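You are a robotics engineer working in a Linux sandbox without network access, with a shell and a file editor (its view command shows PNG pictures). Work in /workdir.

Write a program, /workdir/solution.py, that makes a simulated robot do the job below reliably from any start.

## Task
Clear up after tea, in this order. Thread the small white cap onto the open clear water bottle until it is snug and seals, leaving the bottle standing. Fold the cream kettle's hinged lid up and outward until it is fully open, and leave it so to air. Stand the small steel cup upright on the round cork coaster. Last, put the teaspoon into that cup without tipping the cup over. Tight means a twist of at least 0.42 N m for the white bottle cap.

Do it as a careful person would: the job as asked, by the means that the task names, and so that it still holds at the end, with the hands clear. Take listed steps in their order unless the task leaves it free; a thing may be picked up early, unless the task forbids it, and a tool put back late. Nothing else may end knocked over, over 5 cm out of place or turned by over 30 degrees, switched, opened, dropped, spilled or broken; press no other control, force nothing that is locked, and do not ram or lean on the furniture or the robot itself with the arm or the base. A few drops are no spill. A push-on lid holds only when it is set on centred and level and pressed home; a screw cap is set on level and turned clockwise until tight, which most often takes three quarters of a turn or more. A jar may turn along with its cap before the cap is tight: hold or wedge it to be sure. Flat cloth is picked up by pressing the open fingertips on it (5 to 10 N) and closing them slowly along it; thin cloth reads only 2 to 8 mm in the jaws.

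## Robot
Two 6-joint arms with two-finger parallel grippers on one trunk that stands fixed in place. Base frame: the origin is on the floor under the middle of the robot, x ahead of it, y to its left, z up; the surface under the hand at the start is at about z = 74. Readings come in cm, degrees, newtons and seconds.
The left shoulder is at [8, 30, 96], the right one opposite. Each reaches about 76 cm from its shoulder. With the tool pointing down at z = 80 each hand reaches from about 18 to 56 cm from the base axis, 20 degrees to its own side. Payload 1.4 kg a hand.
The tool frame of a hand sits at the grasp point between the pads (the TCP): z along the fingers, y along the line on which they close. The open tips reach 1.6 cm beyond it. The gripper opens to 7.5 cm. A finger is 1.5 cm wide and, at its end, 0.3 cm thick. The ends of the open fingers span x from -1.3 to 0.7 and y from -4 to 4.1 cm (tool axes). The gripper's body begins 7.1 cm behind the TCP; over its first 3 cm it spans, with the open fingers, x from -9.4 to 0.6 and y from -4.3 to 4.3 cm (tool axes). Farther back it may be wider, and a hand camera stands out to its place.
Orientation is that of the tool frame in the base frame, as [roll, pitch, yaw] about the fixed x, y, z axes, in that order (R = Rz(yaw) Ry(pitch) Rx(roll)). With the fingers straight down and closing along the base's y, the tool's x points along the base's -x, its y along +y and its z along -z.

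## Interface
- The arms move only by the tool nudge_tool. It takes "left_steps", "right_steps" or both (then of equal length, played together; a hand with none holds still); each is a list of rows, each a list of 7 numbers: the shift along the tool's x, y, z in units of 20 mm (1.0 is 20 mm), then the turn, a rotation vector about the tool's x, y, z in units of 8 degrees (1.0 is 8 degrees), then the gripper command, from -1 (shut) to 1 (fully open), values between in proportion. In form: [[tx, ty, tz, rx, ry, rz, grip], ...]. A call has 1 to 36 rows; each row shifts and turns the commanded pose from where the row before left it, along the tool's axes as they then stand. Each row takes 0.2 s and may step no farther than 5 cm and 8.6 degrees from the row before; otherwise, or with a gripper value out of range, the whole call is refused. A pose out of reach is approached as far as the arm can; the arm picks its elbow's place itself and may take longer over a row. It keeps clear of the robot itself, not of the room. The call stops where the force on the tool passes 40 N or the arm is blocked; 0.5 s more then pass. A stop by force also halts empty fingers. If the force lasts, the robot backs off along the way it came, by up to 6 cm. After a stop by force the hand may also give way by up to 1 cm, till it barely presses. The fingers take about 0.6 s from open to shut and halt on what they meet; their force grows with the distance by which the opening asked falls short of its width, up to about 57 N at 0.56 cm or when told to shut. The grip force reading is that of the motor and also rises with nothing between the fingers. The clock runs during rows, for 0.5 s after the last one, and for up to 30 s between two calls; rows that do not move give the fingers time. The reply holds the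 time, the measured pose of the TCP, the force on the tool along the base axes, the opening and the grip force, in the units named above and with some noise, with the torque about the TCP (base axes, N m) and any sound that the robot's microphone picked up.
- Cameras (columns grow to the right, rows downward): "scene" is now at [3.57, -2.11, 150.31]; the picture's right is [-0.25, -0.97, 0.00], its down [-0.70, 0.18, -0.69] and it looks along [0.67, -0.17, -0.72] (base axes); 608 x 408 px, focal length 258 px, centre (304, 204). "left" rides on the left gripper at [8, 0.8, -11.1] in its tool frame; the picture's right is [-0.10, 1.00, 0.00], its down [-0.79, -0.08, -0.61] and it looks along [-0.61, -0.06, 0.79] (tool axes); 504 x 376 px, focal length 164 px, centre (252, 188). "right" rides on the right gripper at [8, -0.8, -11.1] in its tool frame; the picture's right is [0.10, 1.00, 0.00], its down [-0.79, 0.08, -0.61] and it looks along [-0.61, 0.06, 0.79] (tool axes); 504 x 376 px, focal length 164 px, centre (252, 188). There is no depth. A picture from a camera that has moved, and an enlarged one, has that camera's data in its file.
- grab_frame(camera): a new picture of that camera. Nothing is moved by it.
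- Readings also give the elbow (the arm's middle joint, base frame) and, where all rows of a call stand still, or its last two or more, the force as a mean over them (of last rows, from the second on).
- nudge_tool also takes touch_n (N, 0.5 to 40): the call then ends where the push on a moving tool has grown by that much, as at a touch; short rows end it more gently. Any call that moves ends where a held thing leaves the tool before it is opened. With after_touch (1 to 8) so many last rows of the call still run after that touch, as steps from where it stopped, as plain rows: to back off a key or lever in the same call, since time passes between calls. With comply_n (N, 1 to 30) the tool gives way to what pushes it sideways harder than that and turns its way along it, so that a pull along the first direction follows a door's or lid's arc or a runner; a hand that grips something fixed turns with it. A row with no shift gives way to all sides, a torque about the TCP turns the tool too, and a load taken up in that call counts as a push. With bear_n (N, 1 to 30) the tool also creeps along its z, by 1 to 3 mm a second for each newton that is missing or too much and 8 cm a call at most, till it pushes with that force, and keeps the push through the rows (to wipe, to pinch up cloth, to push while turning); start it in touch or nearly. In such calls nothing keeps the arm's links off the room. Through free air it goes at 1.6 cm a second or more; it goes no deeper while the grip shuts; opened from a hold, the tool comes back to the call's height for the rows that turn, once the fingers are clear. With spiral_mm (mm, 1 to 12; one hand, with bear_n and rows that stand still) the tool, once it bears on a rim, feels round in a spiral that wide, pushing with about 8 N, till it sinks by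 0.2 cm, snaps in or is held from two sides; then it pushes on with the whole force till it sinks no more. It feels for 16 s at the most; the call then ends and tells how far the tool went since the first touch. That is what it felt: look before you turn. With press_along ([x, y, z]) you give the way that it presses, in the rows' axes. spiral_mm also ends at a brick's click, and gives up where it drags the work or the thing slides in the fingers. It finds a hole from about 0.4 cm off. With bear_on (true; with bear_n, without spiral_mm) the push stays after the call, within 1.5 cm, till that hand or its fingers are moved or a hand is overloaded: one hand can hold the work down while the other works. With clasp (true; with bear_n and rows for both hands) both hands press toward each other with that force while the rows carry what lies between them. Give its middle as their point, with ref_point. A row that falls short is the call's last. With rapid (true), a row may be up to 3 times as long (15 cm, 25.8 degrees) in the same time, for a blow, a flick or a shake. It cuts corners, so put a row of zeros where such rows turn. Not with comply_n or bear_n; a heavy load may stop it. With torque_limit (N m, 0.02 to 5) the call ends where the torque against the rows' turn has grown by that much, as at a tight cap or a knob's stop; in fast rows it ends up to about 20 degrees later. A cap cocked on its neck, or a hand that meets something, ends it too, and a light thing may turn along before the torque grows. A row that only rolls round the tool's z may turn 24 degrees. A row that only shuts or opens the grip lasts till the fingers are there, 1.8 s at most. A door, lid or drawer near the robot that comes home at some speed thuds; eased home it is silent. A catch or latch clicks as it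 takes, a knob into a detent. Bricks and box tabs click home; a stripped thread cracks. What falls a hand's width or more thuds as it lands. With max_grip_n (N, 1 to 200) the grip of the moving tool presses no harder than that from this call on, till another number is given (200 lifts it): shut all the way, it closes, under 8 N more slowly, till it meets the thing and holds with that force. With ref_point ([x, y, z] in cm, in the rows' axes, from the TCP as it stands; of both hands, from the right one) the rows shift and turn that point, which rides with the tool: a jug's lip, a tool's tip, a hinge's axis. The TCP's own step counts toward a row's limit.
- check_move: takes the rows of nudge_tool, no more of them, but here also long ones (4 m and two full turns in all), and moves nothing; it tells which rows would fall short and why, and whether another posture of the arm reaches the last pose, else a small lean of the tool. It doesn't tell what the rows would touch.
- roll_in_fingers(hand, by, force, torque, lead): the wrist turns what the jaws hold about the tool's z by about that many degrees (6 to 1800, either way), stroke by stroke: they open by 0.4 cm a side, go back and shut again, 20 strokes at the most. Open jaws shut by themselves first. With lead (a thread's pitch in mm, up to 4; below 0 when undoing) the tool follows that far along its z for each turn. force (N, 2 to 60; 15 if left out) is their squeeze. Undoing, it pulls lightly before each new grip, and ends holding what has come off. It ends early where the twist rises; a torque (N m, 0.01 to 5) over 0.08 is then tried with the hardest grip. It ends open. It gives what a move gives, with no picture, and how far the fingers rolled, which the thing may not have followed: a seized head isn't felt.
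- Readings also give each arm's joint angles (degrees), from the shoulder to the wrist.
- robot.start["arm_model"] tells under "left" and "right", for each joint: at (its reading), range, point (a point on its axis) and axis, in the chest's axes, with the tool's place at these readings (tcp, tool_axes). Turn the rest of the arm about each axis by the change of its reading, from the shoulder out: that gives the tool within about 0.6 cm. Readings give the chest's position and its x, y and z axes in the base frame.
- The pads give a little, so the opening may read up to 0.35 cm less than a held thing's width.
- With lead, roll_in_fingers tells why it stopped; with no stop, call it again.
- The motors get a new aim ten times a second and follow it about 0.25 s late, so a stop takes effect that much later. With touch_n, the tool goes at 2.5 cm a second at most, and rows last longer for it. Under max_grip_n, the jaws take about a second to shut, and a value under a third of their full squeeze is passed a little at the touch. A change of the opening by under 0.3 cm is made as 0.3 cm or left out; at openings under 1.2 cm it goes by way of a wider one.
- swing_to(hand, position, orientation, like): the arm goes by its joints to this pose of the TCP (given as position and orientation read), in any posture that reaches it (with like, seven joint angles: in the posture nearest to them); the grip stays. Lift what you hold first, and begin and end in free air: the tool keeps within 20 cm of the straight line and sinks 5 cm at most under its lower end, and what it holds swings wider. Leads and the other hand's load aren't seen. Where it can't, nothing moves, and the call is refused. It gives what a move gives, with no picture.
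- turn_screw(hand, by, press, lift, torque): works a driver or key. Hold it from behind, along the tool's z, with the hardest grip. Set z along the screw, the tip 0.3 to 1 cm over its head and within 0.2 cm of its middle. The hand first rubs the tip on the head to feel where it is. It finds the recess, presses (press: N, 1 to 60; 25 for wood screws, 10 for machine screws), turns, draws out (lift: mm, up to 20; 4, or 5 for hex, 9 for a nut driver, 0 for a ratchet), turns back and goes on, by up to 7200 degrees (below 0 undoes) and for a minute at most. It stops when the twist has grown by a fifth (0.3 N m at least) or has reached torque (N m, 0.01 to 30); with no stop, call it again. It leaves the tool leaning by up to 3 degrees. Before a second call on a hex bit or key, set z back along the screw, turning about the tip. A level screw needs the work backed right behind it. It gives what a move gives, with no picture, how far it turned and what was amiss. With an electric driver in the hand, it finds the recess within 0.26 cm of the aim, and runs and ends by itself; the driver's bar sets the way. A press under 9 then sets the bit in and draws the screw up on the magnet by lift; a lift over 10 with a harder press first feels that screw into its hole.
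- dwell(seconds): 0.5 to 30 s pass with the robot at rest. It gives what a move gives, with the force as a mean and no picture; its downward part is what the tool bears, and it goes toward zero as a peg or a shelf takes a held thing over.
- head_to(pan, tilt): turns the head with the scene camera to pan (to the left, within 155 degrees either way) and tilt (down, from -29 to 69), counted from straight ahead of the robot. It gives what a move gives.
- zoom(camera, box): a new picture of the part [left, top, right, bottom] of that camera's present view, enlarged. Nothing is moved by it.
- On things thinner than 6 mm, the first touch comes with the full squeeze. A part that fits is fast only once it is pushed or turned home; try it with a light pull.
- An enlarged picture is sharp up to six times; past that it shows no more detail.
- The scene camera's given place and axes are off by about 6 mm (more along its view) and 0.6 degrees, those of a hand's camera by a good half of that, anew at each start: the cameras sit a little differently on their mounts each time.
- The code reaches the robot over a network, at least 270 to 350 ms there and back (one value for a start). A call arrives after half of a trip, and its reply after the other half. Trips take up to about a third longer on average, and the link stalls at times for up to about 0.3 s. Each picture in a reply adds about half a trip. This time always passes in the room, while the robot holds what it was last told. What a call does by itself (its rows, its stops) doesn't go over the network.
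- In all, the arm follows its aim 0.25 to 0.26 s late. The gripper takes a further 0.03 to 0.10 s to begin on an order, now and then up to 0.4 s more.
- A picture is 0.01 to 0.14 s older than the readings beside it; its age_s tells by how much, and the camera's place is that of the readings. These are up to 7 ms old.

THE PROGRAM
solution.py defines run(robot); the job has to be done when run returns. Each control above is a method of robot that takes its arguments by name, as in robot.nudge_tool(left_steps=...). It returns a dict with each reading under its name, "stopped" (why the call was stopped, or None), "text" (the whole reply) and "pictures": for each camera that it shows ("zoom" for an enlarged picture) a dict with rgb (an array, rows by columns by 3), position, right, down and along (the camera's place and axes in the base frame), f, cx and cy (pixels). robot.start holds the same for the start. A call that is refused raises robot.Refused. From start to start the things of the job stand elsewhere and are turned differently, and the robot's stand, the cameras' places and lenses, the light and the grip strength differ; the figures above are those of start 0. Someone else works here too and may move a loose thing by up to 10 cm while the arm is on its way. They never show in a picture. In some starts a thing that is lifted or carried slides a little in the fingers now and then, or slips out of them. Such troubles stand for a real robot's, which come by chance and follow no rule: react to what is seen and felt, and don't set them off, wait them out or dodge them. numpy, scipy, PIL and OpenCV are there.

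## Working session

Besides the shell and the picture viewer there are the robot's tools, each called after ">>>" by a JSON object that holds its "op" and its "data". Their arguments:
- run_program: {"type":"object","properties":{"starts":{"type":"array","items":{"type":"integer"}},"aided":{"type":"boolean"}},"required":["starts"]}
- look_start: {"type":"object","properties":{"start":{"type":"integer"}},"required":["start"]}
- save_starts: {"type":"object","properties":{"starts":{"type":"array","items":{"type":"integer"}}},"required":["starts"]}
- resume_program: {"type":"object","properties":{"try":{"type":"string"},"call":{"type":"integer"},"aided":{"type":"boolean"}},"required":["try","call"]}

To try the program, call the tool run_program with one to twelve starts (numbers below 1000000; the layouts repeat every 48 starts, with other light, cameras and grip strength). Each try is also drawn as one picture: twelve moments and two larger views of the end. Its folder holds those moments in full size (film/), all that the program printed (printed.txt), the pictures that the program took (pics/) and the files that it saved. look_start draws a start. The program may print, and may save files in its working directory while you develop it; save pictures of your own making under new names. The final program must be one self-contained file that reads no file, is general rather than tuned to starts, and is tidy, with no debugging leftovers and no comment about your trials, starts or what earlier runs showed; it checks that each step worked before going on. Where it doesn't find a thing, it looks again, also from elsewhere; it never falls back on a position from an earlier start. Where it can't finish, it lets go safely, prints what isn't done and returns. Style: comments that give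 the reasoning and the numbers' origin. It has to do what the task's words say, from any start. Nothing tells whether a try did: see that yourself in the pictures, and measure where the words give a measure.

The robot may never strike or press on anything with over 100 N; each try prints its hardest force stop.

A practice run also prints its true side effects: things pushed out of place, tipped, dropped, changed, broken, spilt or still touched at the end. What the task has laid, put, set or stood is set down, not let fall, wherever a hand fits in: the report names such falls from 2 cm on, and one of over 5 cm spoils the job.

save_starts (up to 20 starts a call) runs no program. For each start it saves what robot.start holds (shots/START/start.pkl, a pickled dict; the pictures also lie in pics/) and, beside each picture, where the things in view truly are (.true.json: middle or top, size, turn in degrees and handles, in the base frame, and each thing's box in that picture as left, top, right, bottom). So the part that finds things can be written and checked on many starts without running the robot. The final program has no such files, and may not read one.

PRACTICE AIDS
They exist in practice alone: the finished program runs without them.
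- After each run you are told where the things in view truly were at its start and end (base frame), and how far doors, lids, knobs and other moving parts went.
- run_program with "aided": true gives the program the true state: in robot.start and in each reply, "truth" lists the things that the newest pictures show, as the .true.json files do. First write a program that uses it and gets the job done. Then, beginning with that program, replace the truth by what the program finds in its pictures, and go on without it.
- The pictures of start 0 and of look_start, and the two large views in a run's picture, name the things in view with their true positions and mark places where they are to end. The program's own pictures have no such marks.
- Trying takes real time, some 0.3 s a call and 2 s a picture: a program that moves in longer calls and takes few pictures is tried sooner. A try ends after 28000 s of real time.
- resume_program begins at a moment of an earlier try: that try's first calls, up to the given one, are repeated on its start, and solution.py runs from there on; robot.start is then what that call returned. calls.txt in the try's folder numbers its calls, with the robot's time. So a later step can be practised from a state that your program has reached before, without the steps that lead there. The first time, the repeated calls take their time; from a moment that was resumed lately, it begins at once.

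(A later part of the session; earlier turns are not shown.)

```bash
            before = place is None or (other_name != "coaster" and away < np.linalg.norm((place - view.pose.p)[:2]) + 3)
            if other_name != name and before:
                other.hide(view)
        for arm in self.arms.values():
            if arm.load:
                balls = arm.load.balls()
                view.hide_balls(arm.pose.at(balls[:, :3]), balls[:, 3])

    def look(self, name, camera="scene", guess=None, **how):
        """Fits a thing anew in a close-up of the place where it was, or where it is guessed to be."""
        thing = guess or self.things[name]
        view = self.close_up(camera, thing.points(), 2.0)
        self.mask_things(view, name, thing.p)
        return thing.fitted(view, **how)

    def search(self, name, camera="scene"):
        """Searches all of the table that a camera shows. True if the thing is found; it is then noted."""
        if camera == "scene":
            view = self.close_up(camera, [[18, -40, TABLE], [18, 40, TABLE], [80, 0, TABLE + 23]])
        else:
            view = self.picture(camera)
        self.mask_things(view, name)
        spots = CHART[::2, ::2].reshape(-1, 3)
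        spots = spots[(np.hypot(spots[:, 0], spots[:, 1]) < 86) & (np.abs(spots[:, 1]) < 52)]
        for guess in scan(view, SHAPES[name], spots):
            thing = self.look(name, camera, guess) if guess.fit > 0.3 else guess
            if thing.is_there:
                log("found", name, camera, thing.p, thing.fit, thing.shown, tr(NAMES[name]))
                self.things[name] = thing
                return True
        return False

    def spot(self, name, camera="scene"):
        """Looks for a thing where it was and, if it is gone, all over the table. True if it is seen."""
        if camera != "scene":
            self.sight(self.arms[camera])
        if name in self.things:
            thing = self.look(name, camera)
            log("spot", name, camera, thing.p, thing.fit, thing.shown, tr(NAMES[name]))
            if thing.is_there:
                self.things[name] = thing
            if not thing.is_gone:
                return thing.is_there
        return self.search(name, camera)

    def locate(self, name):
        """Where a thing is now. If the head doesn't see it, the free arms make way, and then look themselves."""
        free = [arm for arm in self.arms.values() if not arm.engaged]
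        seen = self.spot(name)
        if not seen:
            for arm in free:
                arm.park()
            seen = self.spot(name)
        for x, y, z, heading, lean in ((45, 32, 101, -10, 42), (48, 8, 103, -25, 42), (32, 15, 100, -40, 15)):
            for arm in free:
                lookout = Pose([x, y * SIDE[arm.hand], z], aim(heading * SIDE[arm.hand], lean))
                if not seen and arm.margin(lookout) > 1:
                    arm.travel(lookout)
                    seen = self.spot(name, arm.hand)
                    arm.park()
        if not seen:
            self.things.pop(name, None)
            raise Setback(f"the {name} isn't to be seen")
        return self.things[name]

    def survey(self):
        """Brings the places of all known things up to date, as far as the head sees them."""
        for name in list(self.things):
            self.spot(name)

E
cat > dev/src/68_carry.py <<'E'

# ---------------------------------------------------------------------------- taking and carrying

TIP = np.array([-0.3, 0.0, 1.1])  # the middle of the pads' last centimetre, in tool axes


def best_of(margin, cost, what, least=0.3):
    """The candidate with the best trade of margin (up to 2 cm) against cost."""
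    score = np.where(margin > least, np.minimum(margin, 2.0) - cost, -np.inf)
    if not np.isfinite(score.max()):
        raise Setback(f"there is no safe way to {what}")
    return score.argmax()


def pinch(point, heading, lean, bank=0.0):
    """The pose whose fingers straddle `point` and reach down to its height, no lower."""
    angle = np.radians(lean)
    above = 0.5 * np.cos(angle) + 1.0 * np.abs(np.sin(angle))  # from TIP to the ends' lowest corner
    return placing(TIP, point + np.asarray(above)[..., None] * UP, aim(heading, lean, bank))


def look_again(rig, name, cameras, **how):
    """The move, as a pose, that a thing has made since it was last seen, by the first camera that shows its place.

    More than a nudge calls for a new plan.
    """
    before = rig.things[name]
    for camera in cameras:
        if camera != "scene":
            rig.sight(rig.arms[camera])
        now = rig.look(name, camera, **how)
        log("again", name, camera, before.p, now.p, now.fit, now.shown, tr(NAMES[name]))
        if now.is_gone or (now.is_there and before.pose.distance(now.pose, per_degree=0.15) > 1.5):
            rig.spot(name, camera)
            raise Setback(f"the {name} isn't where it was")
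        if now.is_there:
            rig.things[name] = now
            break
    return rig.things[name].pose @ before.pose.inverse()


def take(rig, arm, name, grip, gap, widths, squeeze):
    """Picks a thing up from above, watching it on the way down. Held, it keeps the jaws between `widths`."""
    arm.jaws(gap)
    arm.travel(grip.shifted(6 * UP))
    grip = look_again(rig, name, [arm.hand, "scene"]) @ grip
    arm.reach(grip.shifted(2.6 * UP), within=0.2)  # the fingertips are just above even the cup's rim
    grip = look_again(rig, name, [arm.hand]) @ grip
    arm.engaged = True
    arm.reach(grip, step=0.6)
    arm.jaws(0, squeeze)
    if not widths[0] < arm.gap < widths[1]:
        raise Setback(f"the {name} isn't between the fingers")
    home = rig.things.pop(name).pose
    arm.load = Load(name, arm.pose.inverse() @ home, home, arm.gap)
    arm.slide(arm.pose.shifted(3 * UP), step=0.8)
    see_load(rig, arm)


def see_load(rig, arm):
    """Sees how the load has slid or swung between the pads, and notes that."""
    load, tool = arm.load, arm.pose
    pose = tool @ load.held
    x, y, z = tool.R.T
    swing = np.r_[np.radians(np.cross(y, pose.p - tool.at(TIP))), y]
    ways = np.array([0.5 * np.r_[x, 0, 0, 0], 0.15 * np.r_[y, 0, 0, 0], 0.5 * np.r_[z, 0, 0, 0], 5 * swing])
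    view = rig.close_up(arm.hand, Thing(load.shape, pose).points(), 2.0)
    fits = [Thing(load.shape, pose.shifted(-drop * UP)).fitted(view, ways, 0.6, any_edge=True) for drop in (0, 0.8)]
    now = fits[fits[1].fit > fits[0].fit + 0.1]
    log("in hand", load.name, arm.gap, [round(f.fit, 2) for f in fits], now.shown, load.held.error_to(tool.inverse() @ now.pose), now.p, tr(NAMES[load.name]))
    if now.fit > 0.75:
        load.held = tool.inverse() @ now.pose


def set_down(rig, arm, place):
    """Lowers the load from just above a place till it stands there, and lets go."""
    load = arm.load
    end = place @ load.held.inverse()
    arm.reach(end.shifted(1.0 * UP))
    arm.slide(end.shifted(-0.4 * UP), step=0.3)  # the soft joints make some 4 N of the 4 mm
    arm.withdraw(min(arm.gap + 2.4, OPEN))
    rig.things[load.name] = Thing(load.shape, place)


def put_back(rig, arm):
    """Sets the load down where it was taken or, if something has come to stand there, near by."""
    load = arm.load
    dx, dy = grid(range(-12, 13, 2), range(-12, 13, 2))
    places = Pose(load.home.p * [1, 1, 0] + np.column_stack([dx, dy, 0 * dx + TABLE]), about(2, 0 * dx) @ load.home.R)
    posts = [post for thing in rig.things.values() for post in thing.posts()]
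    free = np.min([gap_to_posts(places.at([x, 0, 0]), posts) - radius for x, radius, _ in load.shape.posts], 0)
    above = (places @ load.held.inverse()).shifted(3 * UP)
    k = best_of(np.minimum(free, arm.margin(above)), 0.3 * np.hypot(dx, dy), f"put the {load.name} back")
    arm.travel(above[k])
    see_load(rig, arm)
    set_down(rig, arm, places[k])


def clear_hands(rig):
    """Puts back what a hand carries, lets go of what it holds, and parks both arms."""
    for arm in rig.arms.values():
        if arm.load:
            put_back(rig, arm)
        if arm.engaged:
            arm.withdraw(min(arm.gap + 2.4, OPEN))
    for arm in rig.arms.values():
        arm.park()

E
cat > dev/src/70_bottle.py <<'E'

# ---------------------------------------------------------------------------- step 1: the cap

CAP_LEANS = np.arange(0, 56, 5.0)
CAP_WIDTHS = (4.0, 4.5)  # the opening reads 4.2 on the cap, and less on the bare neck
CAP_GAP = 5.6  # the jaws' opening when they pass round the cap
CAP_TWIST = 0.62  # N m: the 0.42 that are asked, and 0.2 for the joints' friction in the reading
CAP_SEAT = 16.95  # the height of the cap's lower edge on the start of the thread; tight, it is 0.5 lower


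def on_cap(rig, heading, lean):
    """The left hand's grip on the cap while that is on the neck."""
    return pinch(rig.things["bottle"].p + CAP_SEAT * UP, heading, lean)


def plan_sweeps(rig, holder):
    """For each of CAP_LEANS, the first and last heading of the left hand's widest sweep round the neck."""
    headings = np.arange(120, -150, -5.0)
    lean, heading = grid(CAP_LEANS, headings)
    poses = on_cap(rig, heading, lean)
    margins = [rig.arms["left"].margin(poses.shifted(up * UP), gap=CAP_GAP, but=["bottle", "cap"], other_arm=holder)
               for up in (-0.3, 3.2)]
    sweeps = np.zeros((len(CAP_LEANS), 2))
    for k, free in enumerate((np.minimum(*margins) > 0.5).reshape(len(CAP_LEANS), -1)):
        runs = np.flatnonzero(np.diff(np.r_[0, free, 0])).reshape(-1, 2)
        if len(runs):
            first, end = runs[np.diff(runs).argmax()]
            spare = max(0, end - first - 25) // 2  # 120 degrees are enough
            sweeps[k] = headings[first + spare], headings[end - 1 - spare]
    return sweeps


def plan_cap(rig, holder=None):
    """Ways to take the cap and turn it: their margins, costs, and (heading, lean, first, last heading).

    The hand keeps its lean from the table to the neck, which keeps the cap level. A sweep has to
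    exceed the 20 degrees or so by which the arm winds up against a tight cap.
    """
    heading, lean = grid(range(-120, 121, 10), CAP_LEANS)
    first, last = np.resize(plan_sweeps(rig, holder), (len(lean), 2)).T
    margin = 2.0 * (first - last >= 35)
    if rig.cap == "off":
        grips = pinch(rig.things["cap"].p + 0.2 * UP, heading, lean)
        for up in (0, 6):
            margin = np.minimum(margin, rig.arms["left"].margin(grips.shifted(up * UP), gap=6.5, but=["cap"],
                                                                touch=["table"], other_arm=holder))
    cost = 0.015 * lean + 100 / np.maximum(first - last, 1) + 0.002 * np.abs(heading)
    return margin, cost, np.column_stack([heading, lean, first, last])


def plan_hold(rig):
    """The right hand's grip on the bottle that leaves the left one the most room.

    The hand lies nearly level: steeper, its body would meet the bottle. Its camera then hangs
    below it, which keeps the grip high, just under the bottle's shoulder.
    """
    arm = rig.arms["right"]
    heading, lean, spare = grid(range(-10, 130, 8), (79, 85, 91), (1.0, 1.8))
    height = 10.7 * np.sin(np.radians(lean)) - 11.9 * np.cos(np.radians(lean)) + spare
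    grips = placing([-0.3, 0, 0.7], rig.things["bottle"].p + height[:, None] * UP, aim(heading, lean))
    margin = np.minimum.reduce([arm.margin(grips.shifted(-back * level(heading)), gap=OPEN, but=but)
                                for back, but in ((0, ["bottle"]), (3.5, ["bottle"]), (7, []))])
    cost = np.full(len(margin), np.inf)
    for k in np.flatnonzero(margin > 0.3):
        cap_margin, cap_cost, _ = plan_cap(rig, arm.balls(arm.joints(grips[k]), gap=6.7))
        cost[k] = np.where(cap_margin > 0.3, cap_cost - cap_margin, np.inf).min()
    k = best_of(np.minimum(margin, 1.2), cost, "hold the bottle")
    log("hold", heading[k], lean[k], height[k].round(1), margin[k].round(2), cost[k].round(2))
    return grips[k], level(heading[k])


def hold_bottle(rig):
    """Takes the bottle by its body where it stands, so that it can't turn with the cap."""
    arm = rig.arms["right"]
    grip, ahead = plan_hold(rig)
    arm.jaws(OPEN)
    arm.travel(grip.shifted(-7 * ahead))
    grip = grip.shifted(look_again(rig, "bottle", ["scene"], ways=ON_TABLE[:2]).p)
    arm.reach(grip.shifted(-4 * ahead))
    rig.picture("right"); log("hand sees bottle", (lambda t: (arm.pose.R.T @ (t.p - rig.things["bottle"].p), t.fit, t.shown))(rig.look("bottle", "right", any_edge=True, reach=0.6)), tr("water bottle"))  # dev
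    arm.engaged = True
    arm.reach(grip, step=0.6, within=0.2)
    arm.jaws(0, squeeze=40)
    if arm.gap < 6.2:
        raise Setback("the bottle isn't between the fingers")
    # The grip shifts and tilts the bottle a little; it is the neck's place that counts from here on.
    now = rig.look("bottle", ways=np.diag([0.5, 0.5, 0, 1.0, 1.0, 0]))
    log("held bottle", rig.things["bottle"].p, now.pose.at([0, 0, BOTTLE_HEIGHT]), now.fit, now.shown, tr("water bottle"))
    if now.is_there:
        rig.things["bottle"] = Thing(BOTTLE, Pose([*now.pose.at([0, 0, BOTTLE_HEIGHT])[:2], TABLE], np.eye(3)))


def set_cap_on(rig, heading, lean, first):
    """Brings the cap onto the neck. It has about 1 mm of play, so it is twisted and circled till it drops."""
    arm, mouth = rig.arms["left"], rig.things["bottle"].p + BOTTLE_HEIGHT * UP
    take(rig, arm, "cap", pinch(rig.things["cap"].p + 0.2 * UP, heading, lean), 6.5, CAP_WIDTHS, squeeze=45)
    arm.travel(arm.load.upright(mouth + 2 * UP, first))
    see_load(rig, arm)
    arm.reach(arm.load.upright(mouth + 0.5 * UP, first), within=0.12)
    arm.slide(arm.load.upright(mouth - 1.3 * UP, first), step=0.3)
    for radius in (0.2, 0.4, 0.6, None):
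        log("seat", radius, arm.pose.at(arm.load.held.p) - mouth)
        if arm.pose.at(arm.load.held.p)[2] < mouth[2] - 0.5:
            break
        if radius is None:
            arm.slide(arm.pose.shifted(2 * UP))
            raise Setback("the cap doesn't go over the neck")
        arm.slide(*[arm.load.upright(mouth - 1.3 * UP + radius * level(angle), first - 12 + 12 * level(1.5 * angle)[0])
                    for angle in range(0, 481, 20)], step=0.3)
    arm.load, rig.cap = None, "on"
    arm.let_go(CAP_GAP)


def turn_cap(rig, lean, start, end, most):
    """Turns the cap in strokes from the heading `start` to `end`, till it is tight or has gone `most` degrees.

    Returns the turn. One stop on torque may be a snag; the cap is tight if a new grip stops at once, too.
    """
    arm = rig.arms["left"]
    total, was_stopped = 0.0, False

    def sweep(start, end, step):
        return [on_cap(rig, heading, lean) for heading in np.linspace(start, end, int(abs(end - start) / step) + 2)]

    while total < most:
        arm.slide(*sweep(heading_of(arm.pose.R), start, 6), turn=8)
        arm.reach(on_cap(rig, start, lean))
        arm.jaws(0, squeeze=45)
        if arm.gap < CAP_WIDTHS[0]:
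            rig.cap = "off"
            raise Setback("the cap isn't on the neck")
        # Clockwise, a push of 3 N helps the thread to take; undoing may need all that tightening did.
        options = {"push": [0, 0, -3, 0, 0, 0], "torque_limit": CAP_TWIST} if end < start else {}
        stopped = arm.slide(*sweep(start, end, 3), turn=8, **options)
        turn = abs(wrap(heading_of(arm.pose.R) - start))
        total += turn
        log("stroke", total, stopped, arm.pose.p - on_cap(rig, heading_of(arm.pose.R), lean).p, arm.gap)
        arm.let_go(CAP_GAP)
        if stopped and was_stopped and turn < 35:
            break
        was_stopped = bool(stopped)
    return total


def cap_bottle(rig):
    """The right hand holds the bottle; the left one sets the cap on and screws it tight."""
    arm = rig.arms["left"]
    for name in ["bottle"] + ["cap"] * (rig.cap == "off"):
        rig.locate(name)
    hold_bottle(rig)
    margin, cost, ways = plan_cap(rig)
    heading, lean, first, last = ways[best_of(margin, cost, "screw the cap on")]
    log("cap", heading, lean, first, last)
    if rig.cap == "off":
        set_cap_on(rig, heading, lean, first)
    else:
        arm.jaws(CAP_GAP)
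        arm.travel(on_cap(rig, first, lean).shifted(3.2 * UP))
        arm.engaged = True
    # The thread is some 450 degrees long. A cap that jams much sooner may sit cocked, and is started anew.
    turn = turn_cap(rig, lean, first, last, 900)
    if turn < 400:
        turn_cap(rig, lean, last, first, 360)
        turn = turn_cap(rig, lean, first, last, 900)
    if turn >= 900:
        raise Setback("the cap turns without getting tight")
    arm.withdraw()
    clear_hands(rig)
    rig.locate("bottle")
    rig.cap = "tight"


def is_capped(rig):
    return rig.cap == "tight"

E
python3 - <<'E'
def sub(p,*pairs):
    s=open(p).read()
    for a,b in zip(pairs[::2],pairs[1::2]):
        assert s.count(a)==1,(p,a,s.count(a)); s=s.replace(a,b)
    open(p,'w').write(s)
p='/workdir/dev/src/75_kettle.py'
s=open(p).read()
s=s[:s.index('def open_kettle')].lstrip('\n')
s='\n'+s+'''def lift_lid(rig, arm, helper, knob, press, prop):
    """Lifts the lid by its knob till the helper's fingers fit under it, and leaves it lying on them."""
    side = SIDE[arm.hand]
    grip = on_knob(rig.things["kettle"], *knob)
    arm.jaws(5.0)
    arm.travel(grip.shifted(UP - 4 * grip.R[:, 2]))
    look_again(rig, "kettle", ["scene"], ways=ON_TABLE[:2])  # the hand hides the handle, which shows the turn
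    kettle = rig.things["kettle"]
    grip, spout = on_knob(kettle, *knob), on_spout(kettle, -side, *press)
    arm.engaged = True
    arm.reach(grip, step=0.6, within=0.25)
    arm.jaws(0, squeeze=200)
    if not 1.7 < arm.gap < 2.8:
        raise Setback("the knob isn't between the fingers")
    helper.jaws(0)
    helper.travel(spout.shifted(1.5 * UP - 4 * spout.R[:, 2]))
    helper.engaged = True
    helper.reach(spout.shifted(0.6 * UP), step=0.6, within=0.25)
    if not tug_lid(arm, helper, grip, spout):
        raise Setback("the kettle's lid doesn't give")
    arm.slide(*[on_knob(kettle, *knob, angle) for angle in (20, 24, 28)], step=0.6)
    helper.reach(under_lid(kettle, -side, *prop, -2.5), within=0.3)
    helper.slide(under_lid(kettle, -side, *prop, 2), step=0.6)
    arm.withdraw(5.0)


def see_lid(rig):
    """The lid's angle, by the dark plate that the head sees above a raised lid's hinge; 0 if there is none."""
    kettle = rig.things["kettle"]
    view = rig.close_up("scene", kettle.pose.at(lathe((8, 18), (8, 32))))
    angles, scores = np.arange(40, 92, 2.0), []
    for angle in angles:
        points, normals = outline(view, [lid_frame(kettle, angle).at(LID_PLATE)], 0.3)
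        inside, outside = (sample(view.tint[..., 2], view.project(points + way * normals)) for way in (-0.25, 0.25))
        scores.append(ramp(outside - inside, 0, 0.6).mean())
    angle = angles[np.argmax(scores)] * (max(scores) > 0.35)  # a raised lid scores about 0.65, a shut one 0.15
    log("lid", angles[np.argmax(scores)], max(scores), tr("kettle", "kettle lid"))
    kettle.shape = OPEN_KETTLE if angle else KETTLE
    return angle


def open_kettle(rig):
    """One hand lifts the lid by its knob, the other props it, and the first pushes it up from below.

    The hand can't follow the knob all the way: it ends up behind the lid, out of reach. Short of
    about 70 degrees the lid would fall shut again.
    """
    rig.locate("kettle")
    is_shut = see_lid(rig) == 0
    arm, helper, knob, press, prop, push = plan_lid(rig)
    if is_shut:
        lift_lid(rig, arm, helper, knob, press, prop)
    kettle, side = rig.things["kettle"], SIDE[arm.hand]
    arm.jaws(0)
    (arm.reach if is_shut else arm.travel)(under_lid(kettle, side, *push, -3.5))
    arm.engaged = True
    arm.slide(under_lid(kettle, side, *push, 2), step=0.6)
    if is_shut:
        helper.withdraw()
    kettle.shape = OPEN_KETTLE
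    # The 5 degrees past the lid's stop are taken up by the soft joints.
    arm.slide(*[on_underside(kettle, side, *push, angle) for angle in np.linspace(40, LID_OPEN + 5, 12)], step=0.6)
    arm.withdraw()


def is_open(rig):
    return "kettle" in rig.things and see_lid(rig) >= LID_OPEN - 6  # the sight is good to some 3 degrees

'''
open(p,'w').write(s)
sub(p,'''LOWER_FACE, TIP_TOP =''','''LID_PLATE = np.maximum(ring(5.7, 0, -6.2), [-10.5, -9, 0])  # in the lid's frame: a disc with a straight front edge
LOWER_FACE, TIP_TOP =''',
'''        margin = np.min([who.margin(pose, gap=gap, touch=["kettle"], other_arm=other)
''','''        margin = np.min([who.margin(pose, gap=gap, touch=["kettle"], other_arm=other)
''')
E
cat > dev/src/80_cup.py <<'E'

# ---------------------------------------------------------------------------- step 3: the cup

WALL_RADIUS, WALL_FLARE = 3.55, 5.0  # of the cup's wall, 2 cm under its rim
THIN = (0.25, 1.3)  # the opening reads 0.5 to 0.75 on the cup's wall and on the spoon's handle


def on_wall(place, heading, lean, side):
    """The grip on the left or right wall of a cup that stands at `place`; the jaws don't span the whole cup."""
    point = place + WALL_RADIUS * np.asarray(side)[..., None] * level(heading + 90) + (CUP_HEIGHT - 2.2) * UP
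    return pinch(point, heading, lean, -side * WALL_FLARE)


def plan_cup(rig):
    """The arm and its grip on the cup, and the turn to give the cup on its way to the coaster."""
    cup, goal = rig.things["cup"].p, rig.things["coaster"].p + COASTER_HEIGHT * UP
    heading, lean, side, turn = grid(range(-120, 121, 15), range(0, 46, 5), (-1, 1), range(-90, 91, 15))
    grips, ends = on_wall(cup, heading, lean, side), on_wall(goal, heading + turn, lean, side)
    arms = list(rig.arms.values())
    margin = np.array([np.min([arm.margin(poses.shifted(up * UP), gap=3.0, but=["cup"])
                               for poses in (grips, ends) for up in (0, 6)], 0) for arm in arms])
    cost = 0.03 * lean + 0.003 * (np.abs(turn) + np.abs(heading))
    which, k = np.unravel_index(best_of(margin, cost, "take the cup to the coaster"), margin.shape)
    log("cup plan", arms[which].hand, heading[k], lean[k], side[k], turn[k], margin[which, k])
    return arms[which], grips[k], turn[k]


def stand_cup(rig):
    for name in ("cup", "coaster"):
        rig.locate(name)
    arm, grip, turn = plan_cup(rig)
    take(rig, arm, "cup", grip, 3.0, THIN, squeeze=25)
    goal = Pose(rig.things["coaster"].p + COASTER_HEIGHT * UP, about(2, turn) @ arm.load.home.R)
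    arm.travel((goal @ arm.load.held.inverse()).shifted(3 * UP))
    goal = goal.shifted(look_again(rig, "coaster", [arm.hand, "scene"], ways=ON_TABLE[:2]).p)
    see_load(rig, arm)
    set_down(rig, arm, goal)
    rig.spot("cup", arm.hand)


def is_on_coaster(rig):
    """The cup's rim was seen level, and its foot (3.1 in radius) is well within the coaster (5.0)."""
    cup, coaster = rig.things.get("cup"), rig.things.get("coaster")
    return bool(cup and coaster) and cup.is_there and np.linalg.norm((cup.p - coaster.p)[:2]) < 1.5


# ---------------------------------------------------------------------------- step 4: the spoon

SPOON_GRIP, SPOON_TIP = np.array([-3.2, 0, 0.1]), np.array([7.0, 0, 1.2])
SPOON_SLOPE = 44.0  # a little steeper than it comes to rest, from the bottom's corner over the rim


def in_cup(cup, heading):
    """The spoon in the cup, bowl first, half a centimetre short of resting there."""
    return placing(SPOON_TIP, cup.p + 2.2 * level(heading) + 0.8 * UP, about(2, heading) @ about(1, SPOON_SLOPE))


def plan_spoon(rig):
    """The arm and its grip across the spoon's handle, and the heading that the spoon gets in the cup."""
    spoon, cup = rig.things["spoon"], rig.things["cup"]
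    about_face, lean, heading = grid((0, 180), range(-40, 46, 5), range(-180, 180, 15))
    on_handle = pinch(SPOON_GRIP, about_face, lean)
    grips, ends = spoon.pose @ on_handle, in_cup(cup, heading) @ on_handle
    arms = list(rig.arms.values())
    margin = np.array([np.min([arm.margin(poses.shifted(up * UP), gap=3.0, but=["spoon"], touch=["table", touched])
                               for poses, touched in ((grips, "coaster"), (ends, "cup")) for up in (0, 6)], 0)
                       for arm in arms])
    cost = np.array([0.03 * np.abs(lean) + 0.003 * np.abs(arm.joints(grips) - arm.joints(ends)).max(-1) for arm in arms])
    which, k = np.unravel_index(best_of(margin, cost, "take the spoon to the cup"), margin.shape)
    log("spoon plan", arms[which].hand, about_face[k], lean[k], heading[k], margin[which, k])
    return arms[which], grips[k], heading[k]


def put_spoon(rig):
    """Lowers the spoon over the middle of the cup and lays it against the rim, so that it has no way to fall."""
    for name in ("spoon", "cup"):
        rig.locate(name)
    arm, grip, heading = plan_spoon(rig)
    take(rig, arm, "spoon", grip, 3.0, THIN, squeeze=25)
    back = 2 * UP - 1.5 * level(heading)
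    arm.travel((in_cup(rig.things["cup"], heading) @ arm.load.held.inverse()).shifted(back + 4 * UP))
    look_again(rig, "cup", [arm.hand, "scene"], ways=ON_TABLE[:2])
    see_load(rig, arm)
    goal = in_cup(rig.things["cup"], heading)
    end = goal @ arm.load.held.inverse()
    arm.reach(end.shifted(back), step=0.8, within=0.2)
    arm.slide(end, step=0.3)
    arm.withdraw(2.5)
    rig.things["spoon"] = Thing(SPOON, goal)
    if not rig.spot("spoon", arm.hand):
        rig.locate("spoon")


def is_in_cup(rig):
    """The spoon was seen leaning, with its bowl inside the cup's rim."""
    spoon, cup = rig.things.get("spoon"), rig.things.get("cup")
    return (bool(spoon and cup) and spoon.is_there and spoon.p[2] > TABLE + 2
            and np.linalg.norm((spoon.pose.at([4.6, 0, 1]) - cup.p)[:2]) < CUP_RADIUS)

E
cat > dev/src/85_run.py <<'E'

# ---------------------------------------------------------------------------- the job

STEPS = (("screw the cap onto the bottle", cap_bottle, is_capped),
         ("open the kettle's lid", open_kettle, is_open),
         ("stand the cup on the coaster", stand_cup, is_on_coaster),
         ("put the spoon into the cup", put_spoon, is_in_cup))
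ROUNDS = 16  # one for each step, one for the last check, and the rest for setbacks


def get_bearings(rig):
    """Calibrates and finds all things, as they are in the way of the steps that don't need them."""
    rig.calibrate()
    for name in SHAPES:
        with suppress(Setback):
            rig.locate(name)


def recover(rig):
    """Lets what may have fallen come to rest, and sees what has changed before the arms move."""
    rig.call("dwell", seconds=1.0)
    rig.survey()


def give_up(rig):
    """Clears the hands. A load that can't be put back is lowered till it meets something."""
    with suppress(Setback):
        clear_hands(rig)
    for arm in rig.arms.values():
        with suppress(Setback):
            if arm.load:
                arm.slide(arm.pose.shifted((TABLE - arm.pose.p[2]) * UP), step=0.5, touch_n=10)
            if arm.engaged:
                arm.withdraw(min(arm.gap + 2.4, OPEN))


def run(robot):
    """In each round the hands are cleared, all steps are checked, and the first one that doesn't hold is done."""
    rig = Rig(robot)
    to_do, troubled = STEPS, False
    for rounds_left in reversed(range(ROUNDS)):
        try:
            if not rig.things:
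                get_bearings(rig)
            elif troubled:
                recover(rig)
            troubled = False
            clear_hands(rig)
            rig.survey()
            to_do = [(what, do, is_done) for what, do, is_done in STEPS if not is_done(rig)]
            if not to_do:
                print("All is done.")
                return
            if rounds_left:
                log("STEP", to_do[0][0])
                to_do[0][1](rig)
        except Setback as setback:
            print(f"Setback: {setback}.")
            log("SETBACK", setback)
            troubled = True
    give_up(rig)
    print(f"Not done: {'; '.join(what for what, _, _ in to_do)}.")
E
python3 - <<'E'
p='/workdir/dev/src/90_debug.py'; s=open(p).read()
a=s.index("    _REC.append(dict("); b=s.index("def tr(")
s=s[:a]+'''    _close()
    _REC.append(dict(n=_STATE['n'], cam=camera, view=v, by=names, truth=dict(_TRUTH), zoom=box is not None,
                     arms={h: (a.pose.p, a.pose.R, a.gap, a.q) for h, a in self.arms.items()}))
    return v
def _close():
    if _REC and 'view' in _REC[-1]:
        d = _REC[-1]; v = d.pop('view')
        d.update(f=v.f, centre=v.centre, pose=(v.pose.p, v.pose.R), given=(v.given.p, v.given.R), wood=v.wood_tint, seen=cv2.imencode('.png', np.uint8(v.seen))[1])
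Rig.call, Rig.picture, Rig.__init__ = _dcall, _dpicture, _dinit
_fitted=Thing.fitted
def _dfitted(self,v,*a,**k):
    t=_fitted(self,v,*a,**k); d=_REC[-1]
    if d.get('view') is v and t.fit > d.get('fit', -1) + 0.1:
        p,n,o,_=t.edges(v,0.25,k.get('any_edge',False) or t.shape.any_edge); d['draw']=(v.project(p),v.project((p+n*o[:,None])[o<9])); d['note']=f'{t.fit:.2f} {t.shown:.2f}'; d['thing']=(t.p,t.pose.R); d['fit']=t.fit; d['guess']=(self.p,self.pose.R)
        d['name']=[n for n,s in SHAPES.items() if s is t.shape or (n=='kettle' and t.shape is OPEN_KETTLE)][0]
    return t
Thing.fitted=_dfitted
def dump():
    _close(); rig = _STATE['rig']
    _pk.dump(dict(rec=_REC, errors={h: a.errors for h, a in rig.arms.items()}, head=rig.head_error, chart=rig.chart and [np.float16(c) for c in rig.chart]), open('rec.pkl', 'wb'))
'''+s[s.index("def tr("):]
s=s.replace("len(names) < 4","len(names) < 6").replace("def log(*a): print(*a,","def log(*a): print(*[round(float(x), 2) if isinstance(x, (float, np.floating)) else x for x in a],")
open(p,'w').write(s)
p='/workdir/dev/lib.py'; s=open(p).read()
s=s.replace("def draw(view,things,scale=1,reach=0.25):","def draw(view,things,scale=1,reach=0.25,any_edge=True):").replace("t.edges(view,reach)","t.edges(view,reach,any_edge)")
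open(p,'w').write(s)
E
cat > dev/build.sh <<'E'
#!/bin/bash
# build.sh final | build.sh extra.py...
cd /workdir
if [ "$1" = final ]; then cat dev/src/[0-8]*.py | grep -v '^ *log(' | grep -v '# dev$' > solution.py; else cat dev/src/*.py "$@" > solution.py; fi
python3 -m py_compile solution.py && wc -l solution.py
E
dev/build.sh; cat dev/t12.py dev/t13.py
```

```text
1699 solution.py
exec(open('/workdir/dev/fake.py').read())
def log(*a): print(*a[:1],*a[2:],end=' | ')
for s in (0,1,3,4,6,12,13,18,20,28,35):
    rig=fake(s); print(s,end=': ')
    try: print(plan_lid(rig)[0].hand)
    except Setback as e: print(e)
exec(open('/workdir/dev/fake.py').read())
def log(*a): print(*[round(float(x),1) if isinstance(x,float) else x for x in a[1:]],end=' | ')
for s in range(36):
    rig=fake(s); print(s,end=': '); t=time.time()
    rig.things.pop('cap'); rig.things['kettle'].shape=OPEN_KETTLE
    try:
        plan_cup(rig)
        rig.things['cup']=Thing(CUP,Pose(rig.things['coaster'].p+0.6*UP,np.eye(3)))
        plan_spoon(rig)
    except Setback as e: print(e,end='')
    print(round(time.time()-t,1))
```

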